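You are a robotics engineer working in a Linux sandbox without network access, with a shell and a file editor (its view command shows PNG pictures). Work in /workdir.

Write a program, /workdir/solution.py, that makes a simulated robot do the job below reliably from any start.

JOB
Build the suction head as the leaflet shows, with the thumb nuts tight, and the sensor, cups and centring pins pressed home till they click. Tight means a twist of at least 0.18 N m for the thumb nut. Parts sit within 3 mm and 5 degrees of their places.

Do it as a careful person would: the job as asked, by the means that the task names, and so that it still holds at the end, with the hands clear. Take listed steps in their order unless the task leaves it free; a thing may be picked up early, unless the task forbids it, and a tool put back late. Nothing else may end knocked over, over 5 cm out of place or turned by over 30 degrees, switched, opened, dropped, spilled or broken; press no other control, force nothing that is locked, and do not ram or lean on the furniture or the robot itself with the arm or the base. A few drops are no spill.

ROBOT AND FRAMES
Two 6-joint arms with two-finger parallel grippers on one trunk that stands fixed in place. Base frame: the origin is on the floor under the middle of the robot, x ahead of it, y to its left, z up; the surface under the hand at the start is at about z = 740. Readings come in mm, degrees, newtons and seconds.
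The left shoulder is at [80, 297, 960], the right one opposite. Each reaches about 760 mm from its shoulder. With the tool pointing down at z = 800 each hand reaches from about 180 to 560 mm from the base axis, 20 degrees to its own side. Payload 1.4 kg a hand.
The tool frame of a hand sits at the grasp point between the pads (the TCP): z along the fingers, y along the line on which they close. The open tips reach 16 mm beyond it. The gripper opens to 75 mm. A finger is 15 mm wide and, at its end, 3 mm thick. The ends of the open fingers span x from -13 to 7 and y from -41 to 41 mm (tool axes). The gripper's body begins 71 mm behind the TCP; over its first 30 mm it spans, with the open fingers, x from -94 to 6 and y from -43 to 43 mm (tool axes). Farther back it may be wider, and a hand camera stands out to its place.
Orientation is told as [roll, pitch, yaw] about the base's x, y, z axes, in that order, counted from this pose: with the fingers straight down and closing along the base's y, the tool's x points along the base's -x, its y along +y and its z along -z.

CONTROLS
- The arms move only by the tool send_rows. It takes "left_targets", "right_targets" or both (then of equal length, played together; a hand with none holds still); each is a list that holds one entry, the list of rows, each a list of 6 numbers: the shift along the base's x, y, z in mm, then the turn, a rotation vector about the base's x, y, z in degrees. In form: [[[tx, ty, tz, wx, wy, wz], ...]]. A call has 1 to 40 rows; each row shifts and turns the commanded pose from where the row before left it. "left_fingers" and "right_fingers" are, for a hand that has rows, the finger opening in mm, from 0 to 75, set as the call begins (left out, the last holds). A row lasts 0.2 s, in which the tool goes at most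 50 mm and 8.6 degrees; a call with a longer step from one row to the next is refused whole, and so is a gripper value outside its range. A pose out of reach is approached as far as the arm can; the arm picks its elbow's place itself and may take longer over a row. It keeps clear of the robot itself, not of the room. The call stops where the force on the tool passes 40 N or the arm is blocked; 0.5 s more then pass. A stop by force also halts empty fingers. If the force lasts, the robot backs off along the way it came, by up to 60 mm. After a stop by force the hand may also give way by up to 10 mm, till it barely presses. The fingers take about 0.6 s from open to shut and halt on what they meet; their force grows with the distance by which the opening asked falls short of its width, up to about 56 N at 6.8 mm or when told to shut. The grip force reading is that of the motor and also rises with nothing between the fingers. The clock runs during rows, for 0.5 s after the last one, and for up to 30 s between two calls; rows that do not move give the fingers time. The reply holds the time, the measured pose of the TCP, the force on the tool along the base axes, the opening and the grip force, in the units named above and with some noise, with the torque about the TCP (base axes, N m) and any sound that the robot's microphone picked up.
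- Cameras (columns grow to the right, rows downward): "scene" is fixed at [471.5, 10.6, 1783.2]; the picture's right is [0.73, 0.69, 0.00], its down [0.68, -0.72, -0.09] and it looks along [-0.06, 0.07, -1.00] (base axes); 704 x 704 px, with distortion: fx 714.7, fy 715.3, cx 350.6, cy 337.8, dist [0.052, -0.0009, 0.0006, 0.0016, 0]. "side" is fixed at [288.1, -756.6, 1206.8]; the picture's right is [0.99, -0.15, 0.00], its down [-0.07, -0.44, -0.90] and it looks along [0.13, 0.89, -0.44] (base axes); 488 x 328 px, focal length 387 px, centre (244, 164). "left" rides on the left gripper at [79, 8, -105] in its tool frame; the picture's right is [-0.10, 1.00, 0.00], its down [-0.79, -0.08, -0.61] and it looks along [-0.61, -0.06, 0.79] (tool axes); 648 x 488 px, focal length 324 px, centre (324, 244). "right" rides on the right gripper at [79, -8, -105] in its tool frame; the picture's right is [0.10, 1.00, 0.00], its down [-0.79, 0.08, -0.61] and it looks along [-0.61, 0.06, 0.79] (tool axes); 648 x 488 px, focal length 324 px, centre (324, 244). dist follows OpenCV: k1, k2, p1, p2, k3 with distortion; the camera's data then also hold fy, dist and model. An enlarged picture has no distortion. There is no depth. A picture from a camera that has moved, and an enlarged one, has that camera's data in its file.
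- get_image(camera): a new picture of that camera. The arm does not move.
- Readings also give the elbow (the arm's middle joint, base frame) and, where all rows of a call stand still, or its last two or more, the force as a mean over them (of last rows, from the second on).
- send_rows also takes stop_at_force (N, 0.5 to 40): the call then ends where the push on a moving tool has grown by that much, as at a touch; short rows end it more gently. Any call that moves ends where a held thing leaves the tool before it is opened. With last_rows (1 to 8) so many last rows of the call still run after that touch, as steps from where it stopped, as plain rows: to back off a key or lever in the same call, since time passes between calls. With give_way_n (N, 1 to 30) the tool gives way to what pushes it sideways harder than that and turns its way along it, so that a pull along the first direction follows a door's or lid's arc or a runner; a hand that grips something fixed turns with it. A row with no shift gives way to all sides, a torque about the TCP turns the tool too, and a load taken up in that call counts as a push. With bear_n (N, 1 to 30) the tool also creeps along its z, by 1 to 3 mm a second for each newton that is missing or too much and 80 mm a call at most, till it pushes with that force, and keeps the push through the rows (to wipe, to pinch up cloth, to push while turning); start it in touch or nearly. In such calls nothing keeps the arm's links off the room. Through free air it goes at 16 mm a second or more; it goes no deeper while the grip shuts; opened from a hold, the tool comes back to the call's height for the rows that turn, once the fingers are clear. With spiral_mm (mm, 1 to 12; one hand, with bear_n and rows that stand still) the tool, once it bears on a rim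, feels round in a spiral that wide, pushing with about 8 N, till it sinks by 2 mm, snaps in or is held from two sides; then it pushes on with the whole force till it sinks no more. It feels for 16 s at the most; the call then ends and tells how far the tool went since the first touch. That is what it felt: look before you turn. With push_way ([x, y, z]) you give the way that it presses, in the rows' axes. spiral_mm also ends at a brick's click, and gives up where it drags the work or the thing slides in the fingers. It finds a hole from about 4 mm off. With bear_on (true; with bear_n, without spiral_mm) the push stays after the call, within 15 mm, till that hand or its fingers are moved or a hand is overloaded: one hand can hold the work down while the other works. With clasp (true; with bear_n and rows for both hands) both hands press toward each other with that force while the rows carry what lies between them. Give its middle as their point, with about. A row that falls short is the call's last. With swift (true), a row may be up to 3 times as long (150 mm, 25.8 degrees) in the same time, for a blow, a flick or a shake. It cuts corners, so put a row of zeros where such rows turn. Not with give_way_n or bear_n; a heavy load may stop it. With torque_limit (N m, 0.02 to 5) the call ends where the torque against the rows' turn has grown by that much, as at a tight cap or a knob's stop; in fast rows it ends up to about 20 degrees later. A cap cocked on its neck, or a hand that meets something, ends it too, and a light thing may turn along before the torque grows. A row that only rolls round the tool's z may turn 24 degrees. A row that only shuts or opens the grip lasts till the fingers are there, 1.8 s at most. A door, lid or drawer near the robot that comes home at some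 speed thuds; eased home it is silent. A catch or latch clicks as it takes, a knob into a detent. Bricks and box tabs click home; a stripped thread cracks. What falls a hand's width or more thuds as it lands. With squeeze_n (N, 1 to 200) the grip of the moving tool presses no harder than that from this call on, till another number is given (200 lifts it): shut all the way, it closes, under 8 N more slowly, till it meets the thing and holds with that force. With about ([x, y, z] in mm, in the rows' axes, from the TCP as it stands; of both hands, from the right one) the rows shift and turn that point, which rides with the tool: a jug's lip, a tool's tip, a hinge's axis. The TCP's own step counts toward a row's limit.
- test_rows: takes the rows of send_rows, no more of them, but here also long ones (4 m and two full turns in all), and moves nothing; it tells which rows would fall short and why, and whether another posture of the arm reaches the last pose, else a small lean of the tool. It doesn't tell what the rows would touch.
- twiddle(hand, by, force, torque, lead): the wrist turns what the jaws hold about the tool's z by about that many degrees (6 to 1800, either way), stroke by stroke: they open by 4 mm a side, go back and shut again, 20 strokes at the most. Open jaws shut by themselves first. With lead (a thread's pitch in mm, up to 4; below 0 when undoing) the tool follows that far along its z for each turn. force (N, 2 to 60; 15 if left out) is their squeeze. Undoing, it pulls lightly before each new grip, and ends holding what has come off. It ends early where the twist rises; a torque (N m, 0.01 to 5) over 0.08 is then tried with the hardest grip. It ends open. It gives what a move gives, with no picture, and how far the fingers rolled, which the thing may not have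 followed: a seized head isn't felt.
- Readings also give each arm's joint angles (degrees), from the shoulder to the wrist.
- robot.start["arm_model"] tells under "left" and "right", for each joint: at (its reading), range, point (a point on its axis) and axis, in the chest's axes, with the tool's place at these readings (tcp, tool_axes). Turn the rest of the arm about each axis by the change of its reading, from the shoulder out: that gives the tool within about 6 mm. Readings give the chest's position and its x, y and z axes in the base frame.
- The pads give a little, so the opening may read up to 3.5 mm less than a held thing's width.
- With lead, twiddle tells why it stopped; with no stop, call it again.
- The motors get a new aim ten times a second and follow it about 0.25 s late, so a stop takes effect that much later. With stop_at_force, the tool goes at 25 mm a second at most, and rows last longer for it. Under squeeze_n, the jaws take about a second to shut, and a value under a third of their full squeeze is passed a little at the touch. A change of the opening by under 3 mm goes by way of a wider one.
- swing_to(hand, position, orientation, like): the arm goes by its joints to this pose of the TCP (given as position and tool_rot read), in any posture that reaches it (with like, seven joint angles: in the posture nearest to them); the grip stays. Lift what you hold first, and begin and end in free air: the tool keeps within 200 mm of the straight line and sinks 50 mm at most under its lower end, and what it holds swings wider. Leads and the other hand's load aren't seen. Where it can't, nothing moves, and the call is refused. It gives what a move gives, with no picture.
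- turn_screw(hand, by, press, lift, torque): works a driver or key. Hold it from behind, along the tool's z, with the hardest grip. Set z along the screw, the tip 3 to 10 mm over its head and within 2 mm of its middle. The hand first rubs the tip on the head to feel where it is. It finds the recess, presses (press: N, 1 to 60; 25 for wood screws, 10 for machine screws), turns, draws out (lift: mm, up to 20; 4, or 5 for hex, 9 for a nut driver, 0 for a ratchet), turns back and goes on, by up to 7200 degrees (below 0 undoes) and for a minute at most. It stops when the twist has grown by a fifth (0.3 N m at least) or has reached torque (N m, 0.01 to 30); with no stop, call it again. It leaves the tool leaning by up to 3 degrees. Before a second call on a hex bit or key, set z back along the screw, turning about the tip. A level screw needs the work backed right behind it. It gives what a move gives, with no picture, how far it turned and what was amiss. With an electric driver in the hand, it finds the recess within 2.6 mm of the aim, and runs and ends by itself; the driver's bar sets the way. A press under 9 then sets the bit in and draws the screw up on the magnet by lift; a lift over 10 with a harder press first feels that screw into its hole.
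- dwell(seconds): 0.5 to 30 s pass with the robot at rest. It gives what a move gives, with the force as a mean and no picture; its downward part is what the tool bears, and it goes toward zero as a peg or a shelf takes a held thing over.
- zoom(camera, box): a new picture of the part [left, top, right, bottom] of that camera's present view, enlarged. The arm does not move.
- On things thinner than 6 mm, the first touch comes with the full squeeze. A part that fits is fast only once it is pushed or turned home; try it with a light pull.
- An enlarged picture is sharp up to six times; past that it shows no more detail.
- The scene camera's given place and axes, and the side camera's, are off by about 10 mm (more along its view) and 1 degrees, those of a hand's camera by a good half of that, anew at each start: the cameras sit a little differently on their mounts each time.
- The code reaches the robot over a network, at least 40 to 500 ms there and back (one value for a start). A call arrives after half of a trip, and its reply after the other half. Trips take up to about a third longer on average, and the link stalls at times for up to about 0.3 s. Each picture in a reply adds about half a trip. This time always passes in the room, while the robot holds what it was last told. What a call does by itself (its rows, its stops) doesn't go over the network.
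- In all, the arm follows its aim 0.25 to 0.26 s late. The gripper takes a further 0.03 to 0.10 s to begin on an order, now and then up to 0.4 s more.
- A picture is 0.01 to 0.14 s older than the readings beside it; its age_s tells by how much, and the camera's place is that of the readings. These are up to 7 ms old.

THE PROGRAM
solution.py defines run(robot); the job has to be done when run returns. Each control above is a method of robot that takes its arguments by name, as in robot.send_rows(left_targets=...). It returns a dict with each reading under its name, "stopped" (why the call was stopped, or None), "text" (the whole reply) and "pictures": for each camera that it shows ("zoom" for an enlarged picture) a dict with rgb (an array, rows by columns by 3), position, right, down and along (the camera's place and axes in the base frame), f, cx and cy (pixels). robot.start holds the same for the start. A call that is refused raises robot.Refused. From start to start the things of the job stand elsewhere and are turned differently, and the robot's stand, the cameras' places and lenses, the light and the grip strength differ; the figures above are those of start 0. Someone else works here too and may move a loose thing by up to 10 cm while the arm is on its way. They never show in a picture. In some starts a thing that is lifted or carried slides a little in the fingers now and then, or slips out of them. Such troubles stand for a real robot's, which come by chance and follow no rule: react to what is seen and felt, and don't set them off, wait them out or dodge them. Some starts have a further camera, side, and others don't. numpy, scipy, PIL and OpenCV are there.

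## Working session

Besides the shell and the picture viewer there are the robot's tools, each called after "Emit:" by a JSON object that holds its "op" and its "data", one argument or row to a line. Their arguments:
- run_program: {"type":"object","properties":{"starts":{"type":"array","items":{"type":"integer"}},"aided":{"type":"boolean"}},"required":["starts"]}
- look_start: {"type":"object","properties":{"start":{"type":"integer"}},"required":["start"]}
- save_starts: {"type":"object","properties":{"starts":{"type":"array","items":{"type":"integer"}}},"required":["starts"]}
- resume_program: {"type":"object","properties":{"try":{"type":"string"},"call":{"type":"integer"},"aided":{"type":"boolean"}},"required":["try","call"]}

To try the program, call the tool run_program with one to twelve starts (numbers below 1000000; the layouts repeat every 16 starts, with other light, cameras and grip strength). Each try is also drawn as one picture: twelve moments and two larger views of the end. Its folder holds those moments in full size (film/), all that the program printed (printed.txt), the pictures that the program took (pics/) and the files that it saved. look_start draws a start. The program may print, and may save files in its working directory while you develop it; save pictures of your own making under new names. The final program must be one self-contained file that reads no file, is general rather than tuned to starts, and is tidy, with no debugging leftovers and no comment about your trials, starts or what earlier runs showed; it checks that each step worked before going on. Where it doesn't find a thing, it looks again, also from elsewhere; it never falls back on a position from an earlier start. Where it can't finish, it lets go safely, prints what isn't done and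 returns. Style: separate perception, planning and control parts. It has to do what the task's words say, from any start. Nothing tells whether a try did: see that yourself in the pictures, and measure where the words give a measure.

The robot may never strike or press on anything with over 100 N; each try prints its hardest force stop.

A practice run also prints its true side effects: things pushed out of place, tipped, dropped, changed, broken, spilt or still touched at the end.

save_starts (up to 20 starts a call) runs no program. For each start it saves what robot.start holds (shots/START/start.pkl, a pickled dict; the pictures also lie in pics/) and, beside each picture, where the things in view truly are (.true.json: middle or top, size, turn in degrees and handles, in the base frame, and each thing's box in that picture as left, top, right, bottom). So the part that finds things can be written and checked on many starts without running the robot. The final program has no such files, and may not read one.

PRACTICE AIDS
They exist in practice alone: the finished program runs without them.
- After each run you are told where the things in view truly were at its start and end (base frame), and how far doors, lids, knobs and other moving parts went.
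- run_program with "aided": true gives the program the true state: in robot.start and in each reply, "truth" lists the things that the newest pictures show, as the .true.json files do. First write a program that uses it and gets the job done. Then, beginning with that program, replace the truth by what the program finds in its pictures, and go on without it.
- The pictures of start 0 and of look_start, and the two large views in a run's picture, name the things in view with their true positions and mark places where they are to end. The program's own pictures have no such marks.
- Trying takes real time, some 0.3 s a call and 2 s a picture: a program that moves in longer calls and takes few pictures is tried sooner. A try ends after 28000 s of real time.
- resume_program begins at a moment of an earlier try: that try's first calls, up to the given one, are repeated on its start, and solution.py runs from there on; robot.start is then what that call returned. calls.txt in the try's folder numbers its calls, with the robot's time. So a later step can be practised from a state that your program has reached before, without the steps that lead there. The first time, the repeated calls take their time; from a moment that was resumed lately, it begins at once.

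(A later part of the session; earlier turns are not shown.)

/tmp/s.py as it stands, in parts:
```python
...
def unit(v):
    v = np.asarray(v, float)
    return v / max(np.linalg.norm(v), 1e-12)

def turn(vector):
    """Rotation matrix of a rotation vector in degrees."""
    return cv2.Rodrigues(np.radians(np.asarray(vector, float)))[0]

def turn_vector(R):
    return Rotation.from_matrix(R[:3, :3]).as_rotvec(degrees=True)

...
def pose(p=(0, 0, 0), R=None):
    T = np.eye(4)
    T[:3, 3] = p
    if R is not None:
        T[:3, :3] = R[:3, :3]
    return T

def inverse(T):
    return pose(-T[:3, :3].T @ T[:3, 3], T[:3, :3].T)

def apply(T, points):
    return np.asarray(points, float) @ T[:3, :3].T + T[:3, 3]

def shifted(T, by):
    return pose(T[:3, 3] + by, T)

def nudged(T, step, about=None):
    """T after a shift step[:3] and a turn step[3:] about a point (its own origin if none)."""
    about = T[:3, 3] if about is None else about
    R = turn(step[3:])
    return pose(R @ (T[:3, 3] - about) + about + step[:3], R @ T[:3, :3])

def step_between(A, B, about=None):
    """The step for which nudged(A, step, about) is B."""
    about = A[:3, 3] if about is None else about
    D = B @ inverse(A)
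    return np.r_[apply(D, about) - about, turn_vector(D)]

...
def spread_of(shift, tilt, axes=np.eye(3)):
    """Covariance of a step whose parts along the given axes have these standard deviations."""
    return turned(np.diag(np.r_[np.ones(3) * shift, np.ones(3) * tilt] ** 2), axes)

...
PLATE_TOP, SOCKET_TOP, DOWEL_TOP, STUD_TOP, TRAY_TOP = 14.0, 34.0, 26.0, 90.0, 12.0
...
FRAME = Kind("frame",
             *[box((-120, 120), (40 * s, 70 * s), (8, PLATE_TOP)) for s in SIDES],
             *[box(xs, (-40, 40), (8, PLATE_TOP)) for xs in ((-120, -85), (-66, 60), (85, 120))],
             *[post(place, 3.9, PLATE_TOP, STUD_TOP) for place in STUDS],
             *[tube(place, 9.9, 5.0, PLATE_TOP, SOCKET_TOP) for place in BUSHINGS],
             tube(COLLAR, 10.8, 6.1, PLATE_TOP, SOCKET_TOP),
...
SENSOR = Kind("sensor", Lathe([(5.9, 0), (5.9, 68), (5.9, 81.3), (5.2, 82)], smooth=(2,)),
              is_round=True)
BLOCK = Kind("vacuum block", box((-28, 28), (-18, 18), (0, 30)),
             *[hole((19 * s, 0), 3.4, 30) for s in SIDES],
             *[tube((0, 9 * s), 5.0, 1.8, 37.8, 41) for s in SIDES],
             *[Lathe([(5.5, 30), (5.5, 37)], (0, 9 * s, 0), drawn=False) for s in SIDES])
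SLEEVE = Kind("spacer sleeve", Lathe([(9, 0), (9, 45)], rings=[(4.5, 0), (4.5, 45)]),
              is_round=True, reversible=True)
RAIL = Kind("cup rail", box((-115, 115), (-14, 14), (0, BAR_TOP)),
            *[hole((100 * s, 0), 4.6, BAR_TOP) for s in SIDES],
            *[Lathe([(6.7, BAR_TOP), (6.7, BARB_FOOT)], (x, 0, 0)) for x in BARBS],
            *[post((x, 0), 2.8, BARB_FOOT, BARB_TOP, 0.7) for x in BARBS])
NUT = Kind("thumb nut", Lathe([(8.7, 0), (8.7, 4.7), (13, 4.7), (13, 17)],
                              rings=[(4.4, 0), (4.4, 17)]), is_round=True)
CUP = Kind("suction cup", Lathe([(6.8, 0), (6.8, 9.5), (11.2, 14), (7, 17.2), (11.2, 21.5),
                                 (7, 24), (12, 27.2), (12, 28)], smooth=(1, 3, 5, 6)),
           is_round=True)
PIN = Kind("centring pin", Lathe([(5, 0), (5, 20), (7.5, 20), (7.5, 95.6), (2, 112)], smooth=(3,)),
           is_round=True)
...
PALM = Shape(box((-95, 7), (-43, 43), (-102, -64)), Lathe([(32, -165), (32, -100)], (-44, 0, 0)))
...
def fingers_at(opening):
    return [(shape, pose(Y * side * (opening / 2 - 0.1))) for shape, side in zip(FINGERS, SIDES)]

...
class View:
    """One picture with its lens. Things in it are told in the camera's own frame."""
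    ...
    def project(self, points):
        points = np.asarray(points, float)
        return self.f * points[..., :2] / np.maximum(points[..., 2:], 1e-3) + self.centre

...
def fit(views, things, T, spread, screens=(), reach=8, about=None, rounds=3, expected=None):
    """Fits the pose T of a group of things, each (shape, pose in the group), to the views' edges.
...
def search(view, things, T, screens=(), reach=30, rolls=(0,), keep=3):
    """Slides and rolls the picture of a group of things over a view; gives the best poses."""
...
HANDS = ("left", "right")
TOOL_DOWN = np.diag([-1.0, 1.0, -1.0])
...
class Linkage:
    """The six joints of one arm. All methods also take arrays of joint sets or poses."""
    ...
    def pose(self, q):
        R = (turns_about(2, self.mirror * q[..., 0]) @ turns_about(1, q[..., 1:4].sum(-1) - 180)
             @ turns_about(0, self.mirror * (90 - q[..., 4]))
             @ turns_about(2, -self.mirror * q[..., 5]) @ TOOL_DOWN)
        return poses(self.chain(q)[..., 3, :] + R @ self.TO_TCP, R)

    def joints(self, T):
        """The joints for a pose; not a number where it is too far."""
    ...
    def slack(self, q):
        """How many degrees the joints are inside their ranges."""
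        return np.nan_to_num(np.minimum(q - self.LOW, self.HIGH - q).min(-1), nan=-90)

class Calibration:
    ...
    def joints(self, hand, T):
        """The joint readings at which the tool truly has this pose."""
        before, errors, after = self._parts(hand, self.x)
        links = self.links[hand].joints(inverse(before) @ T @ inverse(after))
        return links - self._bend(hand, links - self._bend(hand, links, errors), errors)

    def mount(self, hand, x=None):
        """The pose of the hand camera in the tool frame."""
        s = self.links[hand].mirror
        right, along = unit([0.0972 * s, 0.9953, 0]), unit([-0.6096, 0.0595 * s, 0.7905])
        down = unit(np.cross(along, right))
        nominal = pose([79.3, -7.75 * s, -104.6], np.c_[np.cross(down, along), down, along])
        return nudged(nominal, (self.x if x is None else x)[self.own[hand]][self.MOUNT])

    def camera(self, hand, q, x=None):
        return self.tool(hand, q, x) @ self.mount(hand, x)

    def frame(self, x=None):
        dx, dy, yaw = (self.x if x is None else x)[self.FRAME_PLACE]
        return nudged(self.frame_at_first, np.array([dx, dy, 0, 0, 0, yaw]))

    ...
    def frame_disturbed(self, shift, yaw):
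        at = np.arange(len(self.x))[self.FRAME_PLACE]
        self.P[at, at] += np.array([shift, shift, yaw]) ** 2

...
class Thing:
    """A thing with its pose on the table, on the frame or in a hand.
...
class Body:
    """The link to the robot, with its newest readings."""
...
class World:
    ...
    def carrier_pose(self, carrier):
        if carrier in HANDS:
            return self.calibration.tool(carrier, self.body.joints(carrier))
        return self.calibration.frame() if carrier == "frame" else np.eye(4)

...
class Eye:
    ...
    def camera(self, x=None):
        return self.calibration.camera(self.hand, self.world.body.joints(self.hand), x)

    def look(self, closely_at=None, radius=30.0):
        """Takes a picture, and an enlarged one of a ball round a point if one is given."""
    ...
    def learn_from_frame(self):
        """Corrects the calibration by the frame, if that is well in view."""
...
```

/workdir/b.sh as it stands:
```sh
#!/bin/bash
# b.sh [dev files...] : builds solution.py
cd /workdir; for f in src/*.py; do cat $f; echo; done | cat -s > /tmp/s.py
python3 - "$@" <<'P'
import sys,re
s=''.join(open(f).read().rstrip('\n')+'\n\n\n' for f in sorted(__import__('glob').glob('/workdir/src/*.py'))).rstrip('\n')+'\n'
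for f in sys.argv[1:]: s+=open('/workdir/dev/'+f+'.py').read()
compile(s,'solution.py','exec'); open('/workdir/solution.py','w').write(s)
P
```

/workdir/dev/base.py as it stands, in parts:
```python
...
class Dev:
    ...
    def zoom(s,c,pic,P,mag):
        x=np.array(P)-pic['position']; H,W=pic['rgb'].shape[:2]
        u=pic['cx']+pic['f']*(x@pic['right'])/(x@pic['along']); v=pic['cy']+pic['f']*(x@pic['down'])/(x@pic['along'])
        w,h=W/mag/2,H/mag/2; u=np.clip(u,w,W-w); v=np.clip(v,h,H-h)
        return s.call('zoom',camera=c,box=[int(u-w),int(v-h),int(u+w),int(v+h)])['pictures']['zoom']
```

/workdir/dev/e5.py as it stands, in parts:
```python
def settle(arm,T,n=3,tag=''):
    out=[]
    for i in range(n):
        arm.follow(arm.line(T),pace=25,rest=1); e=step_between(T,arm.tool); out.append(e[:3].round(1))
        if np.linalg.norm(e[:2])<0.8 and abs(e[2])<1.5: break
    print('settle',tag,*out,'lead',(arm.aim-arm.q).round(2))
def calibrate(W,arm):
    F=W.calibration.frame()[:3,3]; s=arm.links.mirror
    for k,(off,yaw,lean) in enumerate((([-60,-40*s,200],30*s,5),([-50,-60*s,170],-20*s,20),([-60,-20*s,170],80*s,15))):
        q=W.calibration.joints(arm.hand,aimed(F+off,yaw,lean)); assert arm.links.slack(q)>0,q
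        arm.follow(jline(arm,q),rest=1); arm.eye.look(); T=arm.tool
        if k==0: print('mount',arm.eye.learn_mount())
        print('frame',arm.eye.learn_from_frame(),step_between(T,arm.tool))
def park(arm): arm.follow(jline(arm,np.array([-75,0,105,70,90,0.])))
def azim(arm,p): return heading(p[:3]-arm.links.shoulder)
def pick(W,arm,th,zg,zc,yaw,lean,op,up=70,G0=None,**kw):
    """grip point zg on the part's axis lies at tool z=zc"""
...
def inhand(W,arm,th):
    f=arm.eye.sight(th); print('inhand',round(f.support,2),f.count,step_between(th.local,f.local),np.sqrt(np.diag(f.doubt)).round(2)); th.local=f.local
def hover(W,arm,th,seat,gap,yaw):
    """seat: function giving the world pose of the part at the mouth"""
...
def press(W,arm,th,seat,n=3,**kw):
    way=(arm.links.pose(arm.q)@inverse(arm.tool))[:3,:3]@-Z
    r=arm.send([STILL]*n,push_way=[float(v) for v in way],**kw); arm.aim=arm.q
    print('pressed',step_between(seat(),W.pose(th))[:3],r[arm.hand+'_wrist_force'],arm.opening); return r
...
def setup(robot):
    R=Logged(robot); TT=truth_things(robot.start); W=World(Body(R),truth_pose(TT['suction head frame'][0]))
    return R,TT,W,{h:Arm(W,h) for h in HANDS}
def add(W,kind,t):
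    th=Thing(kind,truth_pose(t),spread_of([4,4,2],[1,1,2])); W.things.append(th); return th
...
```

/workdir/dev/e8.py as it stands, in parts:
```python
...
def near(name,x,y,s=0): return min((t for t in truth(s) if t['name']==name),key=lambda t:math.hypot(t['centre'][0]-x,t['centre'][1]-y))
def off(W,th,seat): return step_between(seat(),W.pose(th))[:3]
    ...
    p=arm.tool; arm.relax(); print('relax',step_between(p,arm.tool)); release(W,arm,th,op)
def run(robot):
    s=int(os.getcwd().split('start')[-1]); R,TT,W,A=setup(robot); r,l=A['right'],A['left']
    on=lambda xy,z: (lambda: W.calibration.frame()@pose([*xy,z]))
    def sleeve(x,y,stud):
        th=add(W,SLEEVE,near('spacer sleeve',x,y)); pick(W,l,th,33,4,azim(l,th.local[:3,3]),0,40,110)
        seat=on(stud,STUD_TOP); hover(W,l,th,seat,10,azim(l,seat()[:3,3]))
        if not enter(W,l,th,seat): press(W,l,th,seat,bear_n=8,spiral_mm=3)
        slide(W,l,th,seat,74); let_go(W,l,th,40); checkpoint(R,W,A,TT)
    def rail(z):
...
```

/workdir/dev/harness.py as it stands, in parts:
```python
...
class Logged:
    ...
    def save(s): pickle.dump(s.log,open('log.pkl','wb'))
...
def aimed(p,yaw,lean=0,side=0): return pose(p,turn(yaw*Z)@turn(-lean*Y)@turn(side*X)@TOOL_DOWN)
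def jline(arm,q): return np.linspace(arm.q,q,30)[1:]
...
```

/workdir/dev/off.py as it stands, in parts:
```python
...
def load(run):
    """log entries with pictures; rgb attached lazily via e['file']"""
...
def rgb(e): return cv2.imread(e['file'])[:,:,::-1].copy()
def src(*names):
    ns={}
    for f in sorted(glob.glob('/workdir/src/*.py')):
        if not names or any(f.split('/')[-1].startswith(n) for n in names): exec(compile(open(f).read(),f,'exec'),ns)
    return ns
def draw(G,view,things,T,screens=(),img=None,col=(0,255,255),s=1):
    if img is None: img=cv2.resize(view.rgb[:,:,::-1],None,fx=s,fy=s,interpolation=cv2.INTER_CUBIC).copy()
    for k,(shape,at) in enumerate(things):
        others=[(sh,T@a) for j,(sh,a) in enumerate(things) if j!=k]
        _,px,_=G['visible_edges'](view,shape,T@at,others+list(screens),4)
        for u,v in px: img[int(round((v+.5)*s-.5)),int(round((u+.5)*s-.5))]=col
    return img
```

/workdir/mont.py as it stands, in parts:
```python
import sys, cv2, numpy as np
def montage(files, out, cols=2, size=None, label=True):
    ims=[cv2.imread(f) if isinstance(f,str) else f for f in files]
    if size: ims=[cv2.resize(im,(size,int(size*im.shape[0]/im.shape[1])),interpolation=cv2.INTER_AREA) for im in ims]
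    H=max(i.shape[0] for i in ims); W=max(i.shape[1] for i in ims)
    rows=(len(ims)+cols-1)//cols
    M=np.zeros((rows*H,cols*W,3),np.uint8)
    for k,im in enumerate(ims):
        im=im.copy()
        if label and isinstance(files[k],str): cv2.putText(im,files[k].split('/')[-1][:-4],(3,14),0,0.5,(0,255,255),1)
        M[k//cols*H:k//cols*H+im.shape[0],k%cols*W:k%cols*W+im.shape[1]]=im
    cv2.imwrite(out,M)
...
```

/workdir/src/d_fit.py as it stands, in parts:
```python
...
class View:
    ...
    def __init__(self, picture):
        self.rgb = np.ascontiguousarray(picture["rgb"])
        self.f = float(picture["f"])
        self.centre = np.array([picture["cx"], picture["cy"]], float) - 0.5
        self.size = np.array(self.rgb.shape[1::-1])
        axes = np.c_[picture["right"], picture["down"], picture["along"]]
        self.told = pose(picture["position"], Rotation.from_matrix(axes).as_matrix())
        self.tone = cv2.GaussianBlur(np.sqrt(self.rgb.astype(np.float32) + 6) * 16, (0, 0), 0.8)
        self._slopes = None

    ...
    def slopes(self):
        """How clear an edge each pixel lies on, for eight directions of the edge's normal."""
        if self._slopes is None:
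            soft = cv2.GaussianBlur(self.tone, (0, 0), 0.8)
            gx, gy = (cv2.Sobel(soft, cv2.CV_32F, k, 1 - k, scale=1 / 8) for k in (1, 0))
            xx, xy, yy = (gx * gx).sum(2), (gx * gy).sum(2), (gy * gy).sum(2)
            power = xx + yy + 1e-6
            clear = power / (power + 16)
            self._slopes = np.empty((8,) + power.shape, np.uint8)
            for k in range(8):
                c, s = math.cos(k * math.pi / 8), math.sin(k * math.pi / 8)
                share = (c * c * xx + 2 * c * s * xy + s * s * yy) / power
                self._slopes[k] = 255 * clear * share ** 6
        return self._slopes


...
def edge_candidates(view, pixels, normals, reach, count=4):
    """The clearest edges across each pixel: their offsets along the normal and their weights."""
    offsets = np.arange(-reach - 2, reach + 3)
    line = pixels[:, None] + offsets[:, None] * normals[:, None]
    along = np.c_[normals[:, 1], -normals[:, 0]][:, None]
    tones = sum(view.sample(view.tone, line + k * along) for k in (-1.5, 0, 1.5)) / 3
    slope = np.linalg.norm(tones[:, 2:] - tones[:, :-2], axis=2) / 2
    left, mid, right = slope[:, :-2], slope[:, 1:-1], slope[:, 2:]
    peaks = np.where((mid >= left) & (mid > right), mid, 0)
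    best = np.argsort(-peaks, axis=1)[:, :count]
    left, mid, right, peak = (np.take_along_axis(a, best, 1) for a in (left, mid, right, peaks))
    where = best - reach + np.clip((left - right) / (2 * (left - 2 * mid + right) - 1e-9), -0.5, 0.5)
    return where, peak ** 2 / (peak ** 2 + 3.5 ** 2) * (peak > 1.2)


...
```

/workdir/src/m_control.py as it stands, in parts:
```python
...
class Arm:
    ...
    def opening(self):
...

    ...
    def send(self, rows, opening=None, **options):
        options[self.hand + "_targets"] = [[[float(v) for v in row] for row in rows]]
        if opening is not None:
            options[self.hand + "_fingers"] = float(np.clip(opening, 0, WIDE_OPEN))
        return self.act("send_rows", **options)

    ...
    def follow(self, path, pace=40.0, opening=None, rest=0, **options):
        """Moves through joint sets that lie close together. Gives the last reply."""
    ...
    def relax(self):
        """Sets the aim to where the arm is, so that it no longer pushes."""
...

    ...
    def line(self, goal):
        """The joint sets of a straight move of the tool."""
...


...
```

```bash
cd /workdir; python3 - <<'E'
s=open('src/d_fit.py').read()
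s=s.replace("self.tone = cv2.GaussianBlur(np.sqrt(self.rgb.astype(np.float32) + 6) * 16, (0, 0), 0.8)","self.tone = cv2.GaussianBlur(self.rgb.astype(np.float32), (0, 0), 0.8)")
s=s.replace("soft = cv2.GaussianBlur(self.tone, (0, 0), 0.8)","soft = cv2.GaussianBlur(16 * np.sqrt(self.tone + 6), (0, 0), 0.8)")
s=s.replace("""    where = best - reach + np.clip((left - right) / (2 * (left - 2 * mid + right) - 1e-9), -0.5, 0.5)
""","""    where = best - reach + np.clip((left - right) / (2 * (left - 2 * mid + right) - 1e-9), -0.5, 0.5)
    peak *= 8 / np.sqrt(np.take_along_axis(tones[:, 2:-2].mean(2), best, 1) + 6)
""")
open('src/d_fit.py','w').write(s)
s=open('dev/harness.py').read()
s+='''
import builtins
_log=open('log.txt','w') if 'runs' in os.getcwd() else sys.stdout
def print(*a,**k): builtins.print(*a,**k,file=_log,flush=True)
def say(*a): builtins.print(*a); print(*a)
def guarded(f,R):
    try: f()
    except Exception as e: print(traceback.format_exc()); say('EXC',repr(e)[:150])
    finally: R.save()
def note(eye,things,tag=''):
    B=inverse(eye.camera()); e=eye.world.body.robot.log[-1]
    e['note']=dict(tag=tag,hand=eye.hand,frame=B@eye.calibration.frame(),things=[(t.kind.name,B@eye.world.pose(t)) for t in things],
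        hands=[(B@eye.world.carrier_pose(h),eye.world.body.opening(h)) for h in HANDS])
'''
open('dev/harness.py','w').write(s)
s=open('dev/e8.py').read()
open('dev/e8.py','w').write(s[:s.index('def run(')])
E
cat > dev/e9.py <<'E'
def run(robot):
    s=int(os.getcwd().split('start')[-1]); R,TT,W,A=setup(robot); r,l=A['right'],A['left']; rng=np.random.default_rng(s)
    on=lambda xy,z: (lambda: W.calibration.frame()@pose([*xy,z]))
    def watch(p):
        q=W.calibration.joints('right',aimed(p+[0,-135,45],90,30)); assert r.links.slack(q)>0,q
        r.follow(jline(r,W.calibration.joints('right',aimed(p+[0,-175,95],90,30)))); r.follow(jline(r,q)); r.eye.look(); print('watch',r.eye.learn_from_frame())
    def both(th,tag,obs=True,z=8):
        for a in (l,r)[:1+obs]: a.eye.look(apply(W.pose(th),[0,0,z]),100 if th.kind is RAIL else 40 if a is l else 30); note(a.eye,[th],tag)
    def trials(th,seat,n,yaw,deep,obs=True,sp=5,bear=10):
        for k in range(n):
            hover(W,l,th,seat,12,yaw) if k==0 else None
            if k==0 and obs: watch(seat()[:3,3])
            T=shifted(l.tool,12*Z-off(W,th,seat)) if k==0 else T
            W.calibration.frame_disturbed(1,.5); both(th,'hover%d'%k,obs and k<2); print('frame',l.eye.learn_from_frame(),W.calibration.x[6:9]); inhand(W,l,th)
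            d=np.r_[rng.normal(0,.8,2),1.5]; l.follow(l.line(shifted(l.tool,d-off(W,th,seat))),pace=6,rest=1); o=off(W,th,seat); t=W.body.readings['time_s']
            x=press(W,l,th,seat,bear_n=bear,spiral_mm=sp); o2=off(W,th,seat); dt=W.body.readings['time_s']-t
            print('TRIAL',k,o,o2,round(dt,1),x['stopped']); both(th,'pressed%d'%k,obs)
            if deep and o2[2]<-6 and o2[2]>-25:
                t=W.body.readings['time_s']; x=press(W,l,th,seat,bear_n=bear,spiral_mm=3); print('TRIAL+',off(W,th,seat),round(W.body.readings['time_s']-t,1),x['stopped'])
            l.relax(); l.follow(l.line(shifted(l.tool,(14-off(W,th,seat)[2])*Z)),pace=10,rest=1); print('up',off(W,th,seat),l.opening)
            G=[shifted(seat(),14*Z)@pose(R=turn(a*Z))@inverse(th.local) for a in (range(360) if th.kind.is_round else (0,180))]
            settle(l,min(G,key=lambda G:np.linalg.norm(turn_vector(G@inverse(T)))),2)
    def job():
        park(l); calibrate(W,r); park(r); calibrate(W,l)
        if s==16:
            th=add(W,SLEEVE,near('spacer sleeve',475,250)); pick(W,l,th,33,4,azim(l,th.local[:3,3]),0,40,110); seat=on((100,55),STUD_TOP); trials(th,seat,8,azim(l,seat()[:3,3]),1)
        if s==32:
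            th=add(W,RAIL,near('cup rail',252,70)); pick(W,l,th,9,8,-82,0,50,120); trials(th,on((0,55),STUD_TOP),8,-100,1,False)
        if s==48:
            th=add(W,NUT,near('thumb nut',416,445)); pick(W,l,th,11,11,azim(l,th.local[:3,3]),0,45,150); seat=on((100,55),STUD_TOP); trials(th,seat,8,azim(l,seat()[:3,3]),0)
        if s==64:
            th=Thing(PIN,pose([400,296,752]),spread_of([4,4,2],[1,1,2])); W.things.append(th); pick(W,l,th,80,0,azim(l,th.local[:3,3]),20,35,120); seat=on((102.5,0),SOCKET_TOP); trials(th,seat,8,azim(l,seat()[:3,3]),0,bear=8)
    guarded(job,R)
E
./b.sh harness e5 e8 e9
```

```text
(no output)
```

Emit:
{"op": "run_program", "data": {
  "starts": [16,32,48,64],
  "aided": true
}}

```text
start 16: the program ran to its end; ended at 281 s after 130 calls; force stops 0; side effects: sh spacer2 is still touched; picture: runs/012_start16/film.png
truly, at the start (base frame, mm): suction head frame middle [410.0, 55.0, 785.0], turned 75.0 degrees; vacuum block middle [566.0, -177.0, 766.0], turned 88.0 degrees; spacer sleeve middle [525.0, 411.0, 762.0], turned -169.0 degrees; spacer sleeve middle [258.0, 249.0, 762.0], turned 111.0 degrees; spacer sleeve middle [475.0, 250.0, 762.0], turned 10.0 degrees; spacer sleeve middle [242.0, 287.0, 762.0], turned -161.0 degrees; cup rail middle [252.0, 70.0, 756.0], turned -82.0 degrees; cup rail middle [561.0, 93.0, 756.0], turned 86.0 degrees; tray sensor middle [495.0, -210.0, 793.0], turned 90.0 degrees; thumb nut middle [416.0, 445.0, 748.0], turned -91.0 degrees; thumb nut middle [350.0, 358.0, 760.0], turned 170.0 degrees; thumb nut middle [220.0, 336.0, 748.0], turned -50.0 degrees; thumb nut middle [466.0, 411.0, 748.0], turned -88.0 degrees; suction cup middle [421.0, -256.0, 754.0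], turned -15.0 degrees; suction cup middle [315.0, -251.0, 754.0], turned 164.0 degrees; suction cup middle [259.0, -98.0, 754.0], turned 109.0 degrees
truly, at the end (base frame, mm): suction head frame middle [412.0, 54.0, 785.0], turned 74.0 degrees; vacuum block middle [566.0, -177.0, 766.0], turned 88.0 degrees; spacer sleeve middle [525.0, 411.0, 762.0], turned -169.0 degrees; spacer sleeve middle [258.0, 249.0, 762.0], turned 111.0 degrees; spacer sleeve middle [385.0, 166.0, 869.0], turned -1.0 degrees; spacer sleeve middle [242.0, 287.0, 762.0], turned -161.0 degrees; cup rail middle [252.0, 70.0, 756.0], turned -82.0 degrees; cup rail middle [561.0, 93.0, 756.0], turned 86.0 degrees; tray sensor middle [495.0, -210.0, 793.0], turned 90.0 degrees; thumb nut middle [416.0, 445.0, 748.0], turned -91.0 degrees; thumb nut middle [350.0, 358.0, 760.0], turned 170.0 degrees; thumb nut middle [220.0, 336.0, 748.0], turned -50.0 degrees; thumb nut middle [466.0, 411.0, 748.0], turned -88.0 degrees; suction cup middle [421.0, -256.0, 754.0], turned -15.0 degrees; suction cup middle [315.0, -251.0, 754.0], turned 164.0 degrees; suction cup middle [259.0, -98.0, 754.0], turned 109.0 degrees

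start 32: the program ran to its end; ended at 250 s after 116 calls; force stops 0; side effects: sh rail0 is still touched; picture: runs/012_start32/film.png
truly, at the start (base frame, mm): suction head frame middle [410.0, 54.0, 785.0], turned 75.0 degrees; vacuum block middle [566.0, -177.0, 766.0], turned 88.0 degrees; spacer sleeve middle [525.0, 411.0, 762.0], turned -169.0 degrees; spacer sleeve middle [258.0, 249.0, 762.0], turned 111.0 degrees; spacer sleeve middle [475.0, 250.0, 762.0], turned 10.0 degrees; spacer sleeve middle [242.0, 287.0, 762.0], turned -161.0 degrees; cup rail middle [252.0, 70.0, 756.0], turned -82.0 degrees; cup rail middle [561.0, 93.0, 756.0], turned 86.0 degrees; tray sensor middle [495.0, -210.0, 793.0], turned 90.0 degrees; thumb nut middle [416.0, 445.0, 748.0], turned -91.0 degrees; thumb nut middle [350.0, 358.0, 760.0], turned 170.0 degrees; thumb nut middle [220.0, 336.0, 748.0], turned -50.0 degrees; thumb nut middle [466.0, 411.0, 748.0], turned -88.0 degrees; suction cup middle [421.0, -256.0, 754.0], turned -15.0 degrees; suction cup middle [315.0, -251.0, 754.0], turned 164.0 degrees; suction cup middle [259.0, -98.0, 754.0], turned 109.0 degrees
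truly, at the end (base frame, mm): suction head frame middle [388.0, 63.0, 798.0], turned 81.0 degrees; vacuum block middle [566.0, -177.0, 766.0], turned 88.0 degrees; spacer sleeve middle [525.0, 411.0, 762.0], turned -169.0 degrees; spacer sleeve middle [258.0, 249.0, 762.0], turned 111.0 degrees; spacer sleeve middle [475.0, 250.0, 762.0], turned 10.0 degrees; spacer sleeve middle [242.0, 287.0, 762.0], turned -161.0 degrees; cup rail middle [336.0, 75.0, 848.0], turned -99.0 degrees; cup rail middle [561.0, 93.0, 756.0], turned 86.0 degrees; tray sensor middle [495.0, -210.0, 793.0], turned 90.0 degrees; thumb nut middle [416.0, 445.0, 748.0], turned -91.0 degrees; thumb nut middle [350.0, 358.0, 760.0], turned 170.0 degrees; thumb nut middle [220.0, 336.0, 748.0], turned -50.0 degrees; thumb nut middle [466.0, 411.0, 748.0], turned -88.0 degrees; suction cup middle [421.0, -256.0, 754.0], turned -15.0 degrees; suction cup middle [315.0, -251.0, 754.0], turned 164.0 degrees; suction cup middle [259.0, -98.0, 754.0], turned 109.0 degrees

start 48: the program ran to its end; ended at 274 s after 131 calls; force stops 0; side effects: sh nut0 is still touched; picture: runs/012_start48/film.png
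truly, at the start (base frame, mm): suction head frame middle [410.0, 55.0, 785.0], turned 75.0 degrees; vacuum block middle [566.0, -177.0, 766.0], turned 88.0 degrees; spacer sleeve middle [525.0, 411.0, 762.0], turned -169.0 degrees; spacer sleeve middle [258.0, 249.0, 762.0], turned 111.0 degrees; spacer sleeve middle [475.0, 250.0, 762.0], turned 10.0 degrees; spacer sleeve middle [242.0, 287.0, 762.0], turned -161.0 degrees; cup rail middle [252.0, 70.0, 756.0], turned -82.0 degrees; cup rail middle [561.0, 93.0, 756.0], turned 86.0 degrees; tray sensor middle [495.0, -210.0, 793.0], turned 90.0 degrees; thumb nut middle [416.0, 445.0, 748.0], turned -91.0 degrees; thumb nut middle [350.0, 358.0, 760.0], turned 170.0 degrees; thumb nut middle [220.0, 336.0, 748.0], turned -50.0 degrees; thumb nut middle [466.0, 411.0, 748.0], turned -88.0 degrees; suction cup middle [421.0, -256.0, 754.0], turned -15.0 degrees; suction cup middle [315.0, -251.0, 754.0], turned 164.0 degrees; suction cup middle [259.0, -98.0, 754.0], turned 109.0 degrees
truly, at the end (base frame, mm): suction head frame middle [410.0, 55.0, 785.0], turned 75.0 degrees; vacuum block middle [566.0, -177.0, 766.0], turned 88.0 degrees; spacer sleeve middle [525.0, 411.0, 762.0], turned -169.0 degrees; spacer sleeve middle [258.0, 249.0, 762.0], turned 111.0 degrees; spacer sleeve middle [475.0, 250.0, 762.0], turned 10.0 degrees; spacer sleeve middle [242.0, 287.0, 762.0], turned -161.0 degrees; cup rail middle [252.0, 70.0, 756.0], turned -82.0 degrees; cup rail middle [561.0, 93.0, 756.0], turned 86.0 degrees; tray sensor middle [495.0, -210.0, 793.0], turned 90.0 degrees; thumb nut middle [378.0, 169.0, 854.0], turned -135.0 degrees; thumb nut middle [350.0, 358.0, 760.0], turned 170.0 degrees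; thumb nut middle [220.0, 336.0, 748.0], turned -50.0 degrees; thumb nut middle [466.0, 411.0, 748.0], turned -88.0 degrees; suction cup middle [421.0, -256.0, 754.0], turned -15.0 degrees; suction cup middle [315.0, -251.0, 754.0], turned 164.0 degrees; suction cup middle [259.0, -98.0, 754.0], turned 109.0 degrees

start 64: the program ran to its end; ended at 282 s after 134 calls; force stops 0; side effects: sh pin1 is still touched; picture: runs/012_start64/film.png
truly, at the start (base frame, mm): suction head frame middle [410.0, 54.0, 785.0], turned 75.0 degrees; vacuum block middle [566.0, -177.0, 766.0], turned 88.0 degrees; spacer sleeve middle [525.0, 411.0, 762.0], turned -169.0 degrees; spacer sleeve middle [258.0, 249.0, 762.0], turned 111.0 degrees; spacer sleeve middle [475.0, 250.0, 762.0], turned 10.0 degrees; spacer sleeve middle [242.0, 287.0, 762.0], turned -161.0 degrees; cup rail middle [252.0, 70.0, 756.0], turned -82.0 degrees; cup rail middle [561.0, 93.0, 756.0], turned 86.0 degrees; tray sensor middle [495.0, -210.0, 793.0], turned 90.0 degrees; thumb nut middle [416.0, 445.0, 748.0], turned -91.0 degrees; thumb nut middle [350.0, 358.0, 760.0], turned 170.0 degrees; thumb nut middle [220.0, 336.0, 748.0], turned -50.0 degrees; thumb nut middle [466.0, 411.0, 748.0], turned -88.0 degrees; suction cup middle [421.0, -256.0, 754.0], turned -15.0 degrees; suction cup middle [315.0, -251.0, 754.0], turned 164.0 degrees; suction cup middle [259.0, -98.0, 754.0], turned 109.0 degrees
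truly, at the end (base frame, mm): suction head frame middle [372.0, 85.0, 794.0], turned 58.0 degrees; vacuum block middle [566.0, -177.0, 766.0], turned 88.0 degrees; spacer sleeve middle [525.0, 411.0, 762.0], turned -169.0 degrees; spacer sleeve middle [258.0, 249.0, 762.0], turned 111.0 degrees; spacer sleeve middle [475.0, 250.0, 762.0], turned 10.0 degrees; spacer sleeve middle [242.0, 287.0, 762.0], turned -161.0 degrees; cup rail middle [237.0, 69.0, 756.0], turned -90.0 degrees; cup rail middle [561.0, 93.0, 756.0], turned 86.0 degrees; tray sensor middle [495.0, -210.0, 793.0], turned 90.0 degrees; thumb nut middle [416.0, 445.0, 748.0], turned -91.0 degrees; thumb nut middle [350.0, 358.0, 760.0], turned 170.0 degrees; thumb nut middle [220.0, 336.0, 748.0], turned -50.0 degrees; thumb nut middle [466.0, 411.0, 748.0], turned -88.0 degrees; suction cup middle [421.0, -256.0, 754.0], turned -15.0 degrees; suction cup middle [315.0, -251.0, 754.0], turned 164.0 degrees; suction cup middle [259.0, -98.0, 754.0], turned 109.0 degrees
```

```bash
cd /workdir; for s in 16 32 48 64; do echo == $s; grep -E "TRIAL|heard|^up" runs/012_start$s/log.txt | sed -e 's/; the commanded pose.*//' -e 's/it sank and bears again, or is held from two sides/SANK/' -e 's/send_rows//' -e 's/the left tool went since the first touch//' -e 's/  */ /g' | cut -c1-130 | awk '/^up/{printf " | %s\n",$0;next}{printf "%s ",$0}'; done
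```

```text
== 16
TRIAL 0 [-0.1 1.6 0.8] [-1. 2.3 -2.4] 17.4 None  | up [-0.7 1.7 12.5] 16.0
TRIAL 1 [-0.5 2.6 0.6] [-0.4 3.4 -2.4] 17.7 None  | up [-0.1 2.4 14. ] 16.0
TRIAL 2 [ 0.8 1.1 -0.7] [ 2.5 -0.8 -77.9] 16.9 None  | up [ 2. 1.4 13.9] 15.7
TRIAL 3 [-0.5 0.9 0.4] [ 1.5 1. -77.8] 15.5 None  | up [ 0.7 1.5 12.7] 15.7
TRIAL 4 [-2.3 -0.5 -0.4] [-1.7 1.8 -2.6] 17.5 None  | up [-2.3 0.7 13.4] 15.7
TRIAL 5 [-0.7 -0.2 -0.3] [ 3.5 -2.4 -77.8] 21.4 None  | up [ 2.1 -0.4 14.6] 15.7
TRIAL 6 [-1.6 1.2 0.6] [-1.7 1.9 -2.6] 17.4 None  | up [-1.2 1.2 12.8] 15.7
TRIAL 7 [-0.6 0.7 -0.1] [ 0. 2.7 -2.2] 17.4 None  | up [ 0.1 2.4 13.7] 15.7
== 32
TRIAL 0 [-1.9 2.8 -0.6] [ -2.5 -1.7 -15.6] 10.9 stopped in row 3 (left hand): SANK TRIAL+ [ -1.6 -2.9 -16.4] 17.7 None  | up [-3.6 -0.5 7.7] 27.7
TRIAL 1 [-0.3 0.3 -1.8] [ -1.1 -1.3 -24.4] 3.9 stopped in row 3 (left hand): SANK TRIAL+ [ -1.6 -2.2 -31.1] 8.5 stopped in row 3 (left hand): SANK  | up [-15.8 4.7 -10.3] 27.7
TRIAL 2 [-16. 4.6 -6.9] [-16.2 3.8 -17.5] 16.6 stopped in row 3 (left hand): SANK TRIAL+ [-16.3 4. -31.7] 5.1 stopped in row 3 (left hand): SANK  | up [-15. 3.5 7.5] 27.7
TRIAL 3 [ 3. -1.5 -1.1] [ 7.7 5.3 -76.2] 9.3 None  | up [7.6 6.8 6.7] 27.7
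TRIAL 4 [ 0.4 -2.6 0.7] [ -0.4 -7.2 -34.9] 5.7 stopped in row 3 (left hand): SANK  | up [-0.2 -5.8 6. ] 27.7
TRIAL 5 [ 7.5 -7.4 -2.7] [ 5.1 -9.8 -36.1] 5.7 stopped in row 3 (left hand): SANK  | up [ 4.6 -9.4 7.2] 27.7
TRIAL 6 [ 8. -6.4 -3.4] [ 7.2 -4.4 -37.3] 6.1 stopped in row 3 (left hand): SANK  | up [ 4.5 -2.6 7.4] 27.7
TRIAL 7 [-0.6 2.6 1.3] [ -0.1 0.6 -14.8] 17.7 stopped in row 3 (left hand): SANK TRIAL+ [ 1.2 1.3 -17.8] 17.8 None  | up [-1.1 -2.2 -7.1] 27.7
== 48
TRIAL 0 [-2.2 1. -1.9] [-1.4 2.9 -4.7] 17.4 None  | up [-1.5 2.2 13.2] 23.1
TRIAL 1 [-1. 1.5 -0.5] [-1.3 2. -4.7] 17.6 None  | up [-1.1 1.4 12.3] 23.1
TRIAL 2 [-0.9 -0.2 -0.9] [-0.2 1.5 -4.7] 17.6 None  | up [-0.6 1.1 12.6] 23.1
TRIAL 3 [ 0.6 0.5 -0.6] [ 0.4 1.1 -4.6] 17.6 None  | up [ 0.1 0.6 12.9] 23.1
TRIAL 4 [-0.4 1.9 -0.6] [-1.1 2.2 -4.8] 17.4 None  | up [-1.6 2.2 12.8] 23.1
TRIAL 5 [-0.8 0.9 -0.9] [-0.5 1.2 -4.7] 17.6 None  | up [-0.2 0.6 13.2] 23.1
TRIAL 6 [-2.3 -0.5 -0.1] [-2. 1.3 -4.8] 17.5 None  | up [-1.9 0.8 12.5] 23.1
TRIAL 7 [-1.4 1.8 -0.9] [-2.3 2.3 -4.7] 17.6 None  | up [-2.9 2.1 12.7] 23.1
== 64
TRIAL 0 [-4.4 0.9 0.7] [-0.9 2.3 -0.4] 17.2 None  | up [-1.2 1. 13.3] 13.6
 #54 t=112.7 : [-0.7, 0.0, -19.7] | heard: snap | stopped in row 3 (left hand): SANK TRIAL 1 [-3.6 1.1 0.8] [ 1. 0.8 -18.7] 18.7 stopped in row 3 (left hand): SANK  | up [-12.7 15.1 -4.1] 13.6
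TRIAL 2 [-4.7 5.3 -3.5] [ 3.7 1.9 -18.8] 4.4 stopped in row 3 (left hand): SANK  | up [-3.5 12.8 -4.3] 13.6
TRIAL 3 [-9.8 9.5 -8.3] [ -2.4 -2. -21.9] 18.6 None  | up [-12. 13.4 -4.7] 13.4
TRIAL 4 [-8.8 8.8 -7.5] [ -1.2 -3. -22. ] 18.7 None  | up [-7.4 11.9 -4.3] 13.4
TRIAL 5 [-9.6 8.2 -7.9] [ -3.9 -1.1 -22.7] 19.1 None  | up [-11. 15.3 -4.8] 13.4
TRIAL 6 [-12.4 9.8 -9.4] [ -7. -0.4 -22.2] 18.5 None  | up [-15.1 16.2 -4.7] 13.4
TRIAL 7 [-12.6 10.7 -8.3] [ -7. -0.9 -22. ] 18.4 None  | up [-15.3 14.2 -4.5] 13.4
```

```bash
cd /workdir; cat > dev/t_tri.py <<'E'
import sys; sys.path.insert(0,'/workdir/dev')
from off import *
globals().update(src()); G=globals()
np.set_printoptions(suppress=True,linewidth=200,precision=2)
K={k.name:k for k in list(G.values()) if isinstance(k,Kind)}
def looks(run):
    L,P=load(run); out={}
    for k,e in enumerate(P):
        if 'note' in e: out.setdefault(e['note']['tag'],{})[e['note']['hand']]=(P[k-1],e)
    return out
def V(e): return View(dict(e['pic'],rgb=rgb(e)))
def hands(n): return [(s,T@a) for T,o in n['hands'] for s,a in fingers_at(o)+[(PALM,np.eye(4))]]
def fitboth(pair):
    vs=[V(e) for e in pair]; n=pair[1]['note']; name,T=n['things'][0]; sh=K[name].shape; I=np.eye(4)
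    f=fit(vs[:1],[(FRAME.shape,I)],n['frame'],spread_of(4,1),hands(n)+[(sh,T)],8); f=fit(vs,[(FRAME.shape,I)],f.T,spread_of(4,1),hands(n)+[(sh,T)],5)
    T=f.T@inverse(n['frame'])@T if n['hand']=='right' else T; sc=hands(n)+[(FRAME.shape,f.T)]
    g=max((fit(vs[:1],[(sh,I)],t,spread_of(4,2),sc,7) for t in [T]+search(vs[0],[(sh,I)],T,sc,12)),key=lambda g:g.support); g=fit(vs,[(sh,I)],g.T,spread_of(4,2),sc,8)
    return vs,f,g,sh,sc
if __name__=='__main__':
  ims=[]
  for run,seat in(('012_start16',[100,55,90]),('012_start48',[100,55,90]),('012_start64',[102.5,0,34])):
    for tag,d in list(looks(run).items())[:5]:
        if len(d)<2: continue
        o=[];A=np.zeros((3,3));b=np.zeros(3)
        for h in d:
            vs,f,g,sh,sc=fitboth(d[h]); rel=inverse(f.T)@g.T; m=apply(rel,sh.middle); ray=unit(m-inverse(f.T)[:3,3]); Pm=np.eye(3)-np.outer(ray,ray); A+=Pm; b+=Pm@m; o.append((m,ray,rel,f.support,g.support))
            if tag=='pressed0': ims.append(draw(G,vs[1],[(FRAME.shape,np.eye(4))],f.T,sc[:-1]+[(sh,g.T)],draw(G,vs[1],[(sh,np.eye(4))],g.T,sc,col=(255,0,255))))
        m=np.linalg.solve(A,b); print(run[-2:],tag,'tri',m-o[0][2][:3,:3]@sh.middle-seat,*['| depth bias %.2f side %.2f sup %.2f %.2f'%((x[0]-m)@x[1],np.linalg.norm(np.cross(x[0]-m,x[1])),x[3],x[4]) for x in o])
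  montage(ims[0::2]+ims[1::2],'/workdir/v/a.png',3)
E
python3 dev/t_tri.py
```

```text
16 hover0 tri [ 0.28  1.41 11.68] | depth bias 1.70 side 0.12 sup 0.79 0.71 | depth bias 2.15 side 0.12 sup 0.72 0.93
16 pressed0 tri [0.56 2.21 0.18] | depth bias 2.11 side 0.26 sup 0.77 0.72 | depth bias 2.06 side 0.26 sup 0.72 0.92
16 hover1 tri [ 0.72  1.07 14.46] | depth bias 3.65 side 0.05 sup 0.79 0.72 | depth bias 2.00 side 0.05 sup 0.70 0.94
16 pressed1 tri [1.45 2.85 0.08] | depth bias 2.05 side 0.19 sup 0.78 0.71 | depth bias 2.58 side 0.19 sup 0.71 0.93
48 hover0 tri [ 1.89  1.78 15.4 ] | depth bias 4.66 side 0.20 sup 0.80 0.86 | depth bias -0.29 side 0.20 sup 0.73 0.81
48 pressed0 tri [ -0.06  -4.57 -11.63] | depth bias -9.85 side 0.43 sup 0.80 0.86 | depth bias 2.55 side 0.43 sup 0.75 0.28
48 hover1 tri [ 1.02  2.63 16.79] | depth bias 4.73 side 0.25 sup 0.79 0.86 | depth bias 1.11 side 0.25 sup 0.73 0.78
48 pressed1 tri [ 1.06  1.74 -3.28] | depth bias 0.70 side 0.40 sup 0.80 0.86 | depth bias 2.09 side 0.40 sup 0.75 0.31
64 hover0 tri [ 0.34 -0.59 11.43] | depth bias -0.92 side 0.26 sup 0.75 0.77 | depth bias -0.33 side 0.26 sup 0.66 0.74
64 pressed0 tri [-0.63  0.45  0.5 ] | depth bias -1.28 side 0.22 sup 0.73 0.80 | depth bias -0.35 side 0.22 sup 0.66 0.83
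64 hover1 tri [ 0.54  0.24 12.47] | depth bias -1.04 side 0.21 sup 0.75 0.76 | depth bias -0.32 side 0.21 sup 0.67 0.72
64 pressed1 tri [ -1.75  -3.76 -24.37] | depth bias -5.97 side 2.32 sup 0.70 0.71 | depth bias 1.65 side 2.32 sup 0.63 0.93
```

View /workdir/v/a.png

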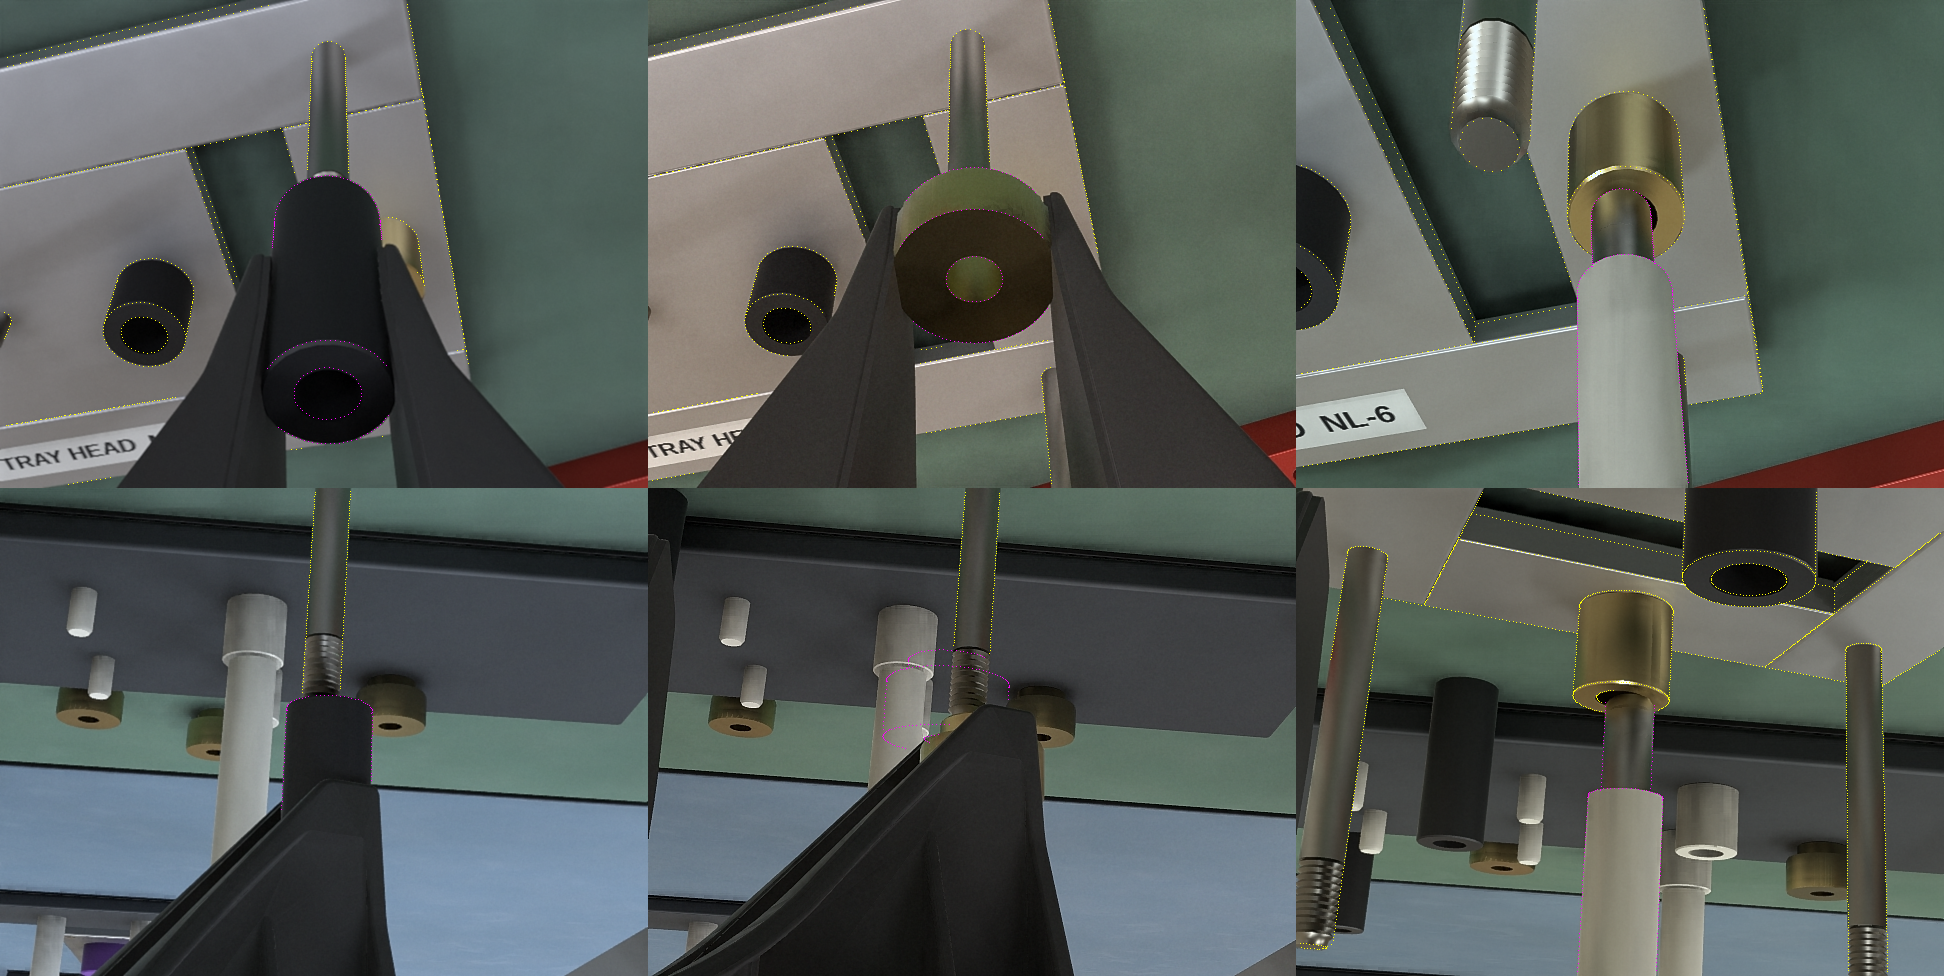

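```bash
cd /workdir; cat > dev/t_k.py <<'E'
import sys; sys.path.insert(0,'/workdir/dev')
from off import *
globals().update(src())
np.set_printoptions(suppress=True,linewidth=200,precision=2)
def jac(lk,q):
    T=lk.pose(q); return np.array([step_between(T,lk.pose(q+1e-3*d))/1e-3 for d in np.eye(6)]).T
rows=[]
for run,h in(('010_start0','right'),('012_start16','left'),('012_start48','left'),('012_start64','left'),('011_start64','left'),('011_start16','left')):
    L=pickle.load(open(f'/workdir/runs/{run}/log.pkl','rb')); lk=Linkage(h); C=None
    class B: readings={}
    for e in L:
        kw=e['kw']; prev=dict(B.readings); B.readings.update(e['r'])
        if e['name']=='swing_to' and kw['hand']==h: C=pose(kw['position'],Rotation.from_euler('xyz',kw['orientation'],degrees=True).as_matrix()@TOOL_DOWN)
        elif e['name']=='send_rows' and h+'_targets' in kw:
            if 'bear_n' in kw or e['r']['stopped']: C=None
            if C is not None:
                for r in kw[h+'_targets'][0]: C=nudged(C,np.array(r))
        else: continue
        if C is None: continue
        q=Body.joints(B,h); lead=lk.joints(C)-q; J=jac(lk,q); J[:3]*=180/np.pi/1000
        tau=-J.T@np.r_[e['r'][h+'_wrist_force'],e['r'][h+'_ft_torque']]
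        if q[2]>50: rows.append((run,lead,tau))
for run in sorted({r[0] for r in rows}):
    A=np.array([r[1] for r in rows if r[0]==run]); T=np.array([r[2] for r in rows if r[0]==run])
    if len(A)>6: print(run,len(A),'k Nm/rad',np.array([np.polyfit(A[:,j],T[:,j],1)[0]*57.3 for j in range(6)]),'off',np.array([np.polyfit(A[:,j],T[:,j],1)[1] for j in range(6)]),'corr',np.array([np.corrcoef(A[:,j],T[:,j])[0,1] for j in range(6)]))
E
python3 dev/t_k.py
```

```text
010_start0 37 k Nm/rad [-2.64 16.21 19.61 25.19 10.98  2.21] off [ 0.   -0.03 -0.08 -0.07  0.01  0.  ] corr [-0.04  0.4   0.19  0.3   0.43  0.17]
011_start16 10 k Nm/rad [17.73 40.62 47.4  -5.18 30.89  7.21] off [-0.03  0.23  0.35  0.22  0.04  0.01] corr [ 0.34  0.76  0.81 -0.17  0.85  0.49]
012_start16 36 k Nm/rad [ 61.22  13.53  73.52 -43.95  -9.49   3.48] off [-0.03 -0.07 -0.   -0.06  0.01  0.  ] corr [ 0.69  0.34  0.81 -0.45 -0.26  0.32]
012_start48 36 k Nm/rad [ 41.29  11.34  80.07 -41.39   3.56   4.53] off [-0.04 -0.12  0.05 -0.06  0.03 -0.01] corr [ 0.49  0.24  0.73 -0.43  0.1   0.49]
012_start64 38 k Nm/rad [ 53.37  47.55  66.86 -12.     8.1    9.96] off [ 0.07 -0.72 -0.17 -0.25 -0.03  0.01] corr [ 0.72  0.87  0.91 -0.25  0.91  0.86]
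```

```bash
cd /workdir; cat > dev/e10.py <<'E'
def run(robot):
    s=int(os.getcwd().split('start')[-1]); R,TT,W,A=setup(robot); F=W.calibration.frame()[:3,3]
    def job():
        h='left' if s in(1,13) else 'right'; a=A[h]; park(A['right' if h=='left' else 'left']); calibrate(W,a)
        for name,kind in {1:[('spacer sleeve',SLEEVE),('cup rail',RAIL)],13:[('thumb nut',NUT)],6:[('suction cup',CUP),('tray sensor',SENSOR)],3:[('vacuum block',BLOCK),('suction cup',CUP)]}[s]:
            t=near(name,F[0]-(60 if kind is RAIL else 0),F[1],s); th=add(W,kind,t); p=np.array(t['centre']); print(t)
            for dy,lean in((-70,0),(-60,25),(0,35),(0,-10),(60,25),(70,0),(100,15),(-100,15)):
                T=aimed(p,azim(a,p)+dy,lean); C=T@W.calibration.mount(h); d=C[:3,2]; T=shifted(T,p-C[:3,3]); T=shifted(T,-d*(885-T[2,3])/-d[2])
                q=W.calibration.joints(h,T)
                if a.links.slack(q)<2 or T[0,3]<260: continue
                a.follow(jline(a,q),rest=2); a.eye.look(); a.eye.learn_from_frame(); v=a.eye.views[0]; u=v.project(apply(inverse(a.eye.camera()),p)); k=6 if kind not in(RAIL,SENSOR,BLOCK) else 4
                hb=v.size/k/2; u=np.clip(u,hb,v.size-hb); R.zoom(camera=h,box=[int(x) for x in np.r_[u-hb,u+hb]]); note(a.eye,[th],'%s %d %d'%(name,dy,lean))
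    guarded(job,R)
E
./b.sh harness e5 e8 e10
```

```text
(no output)
```

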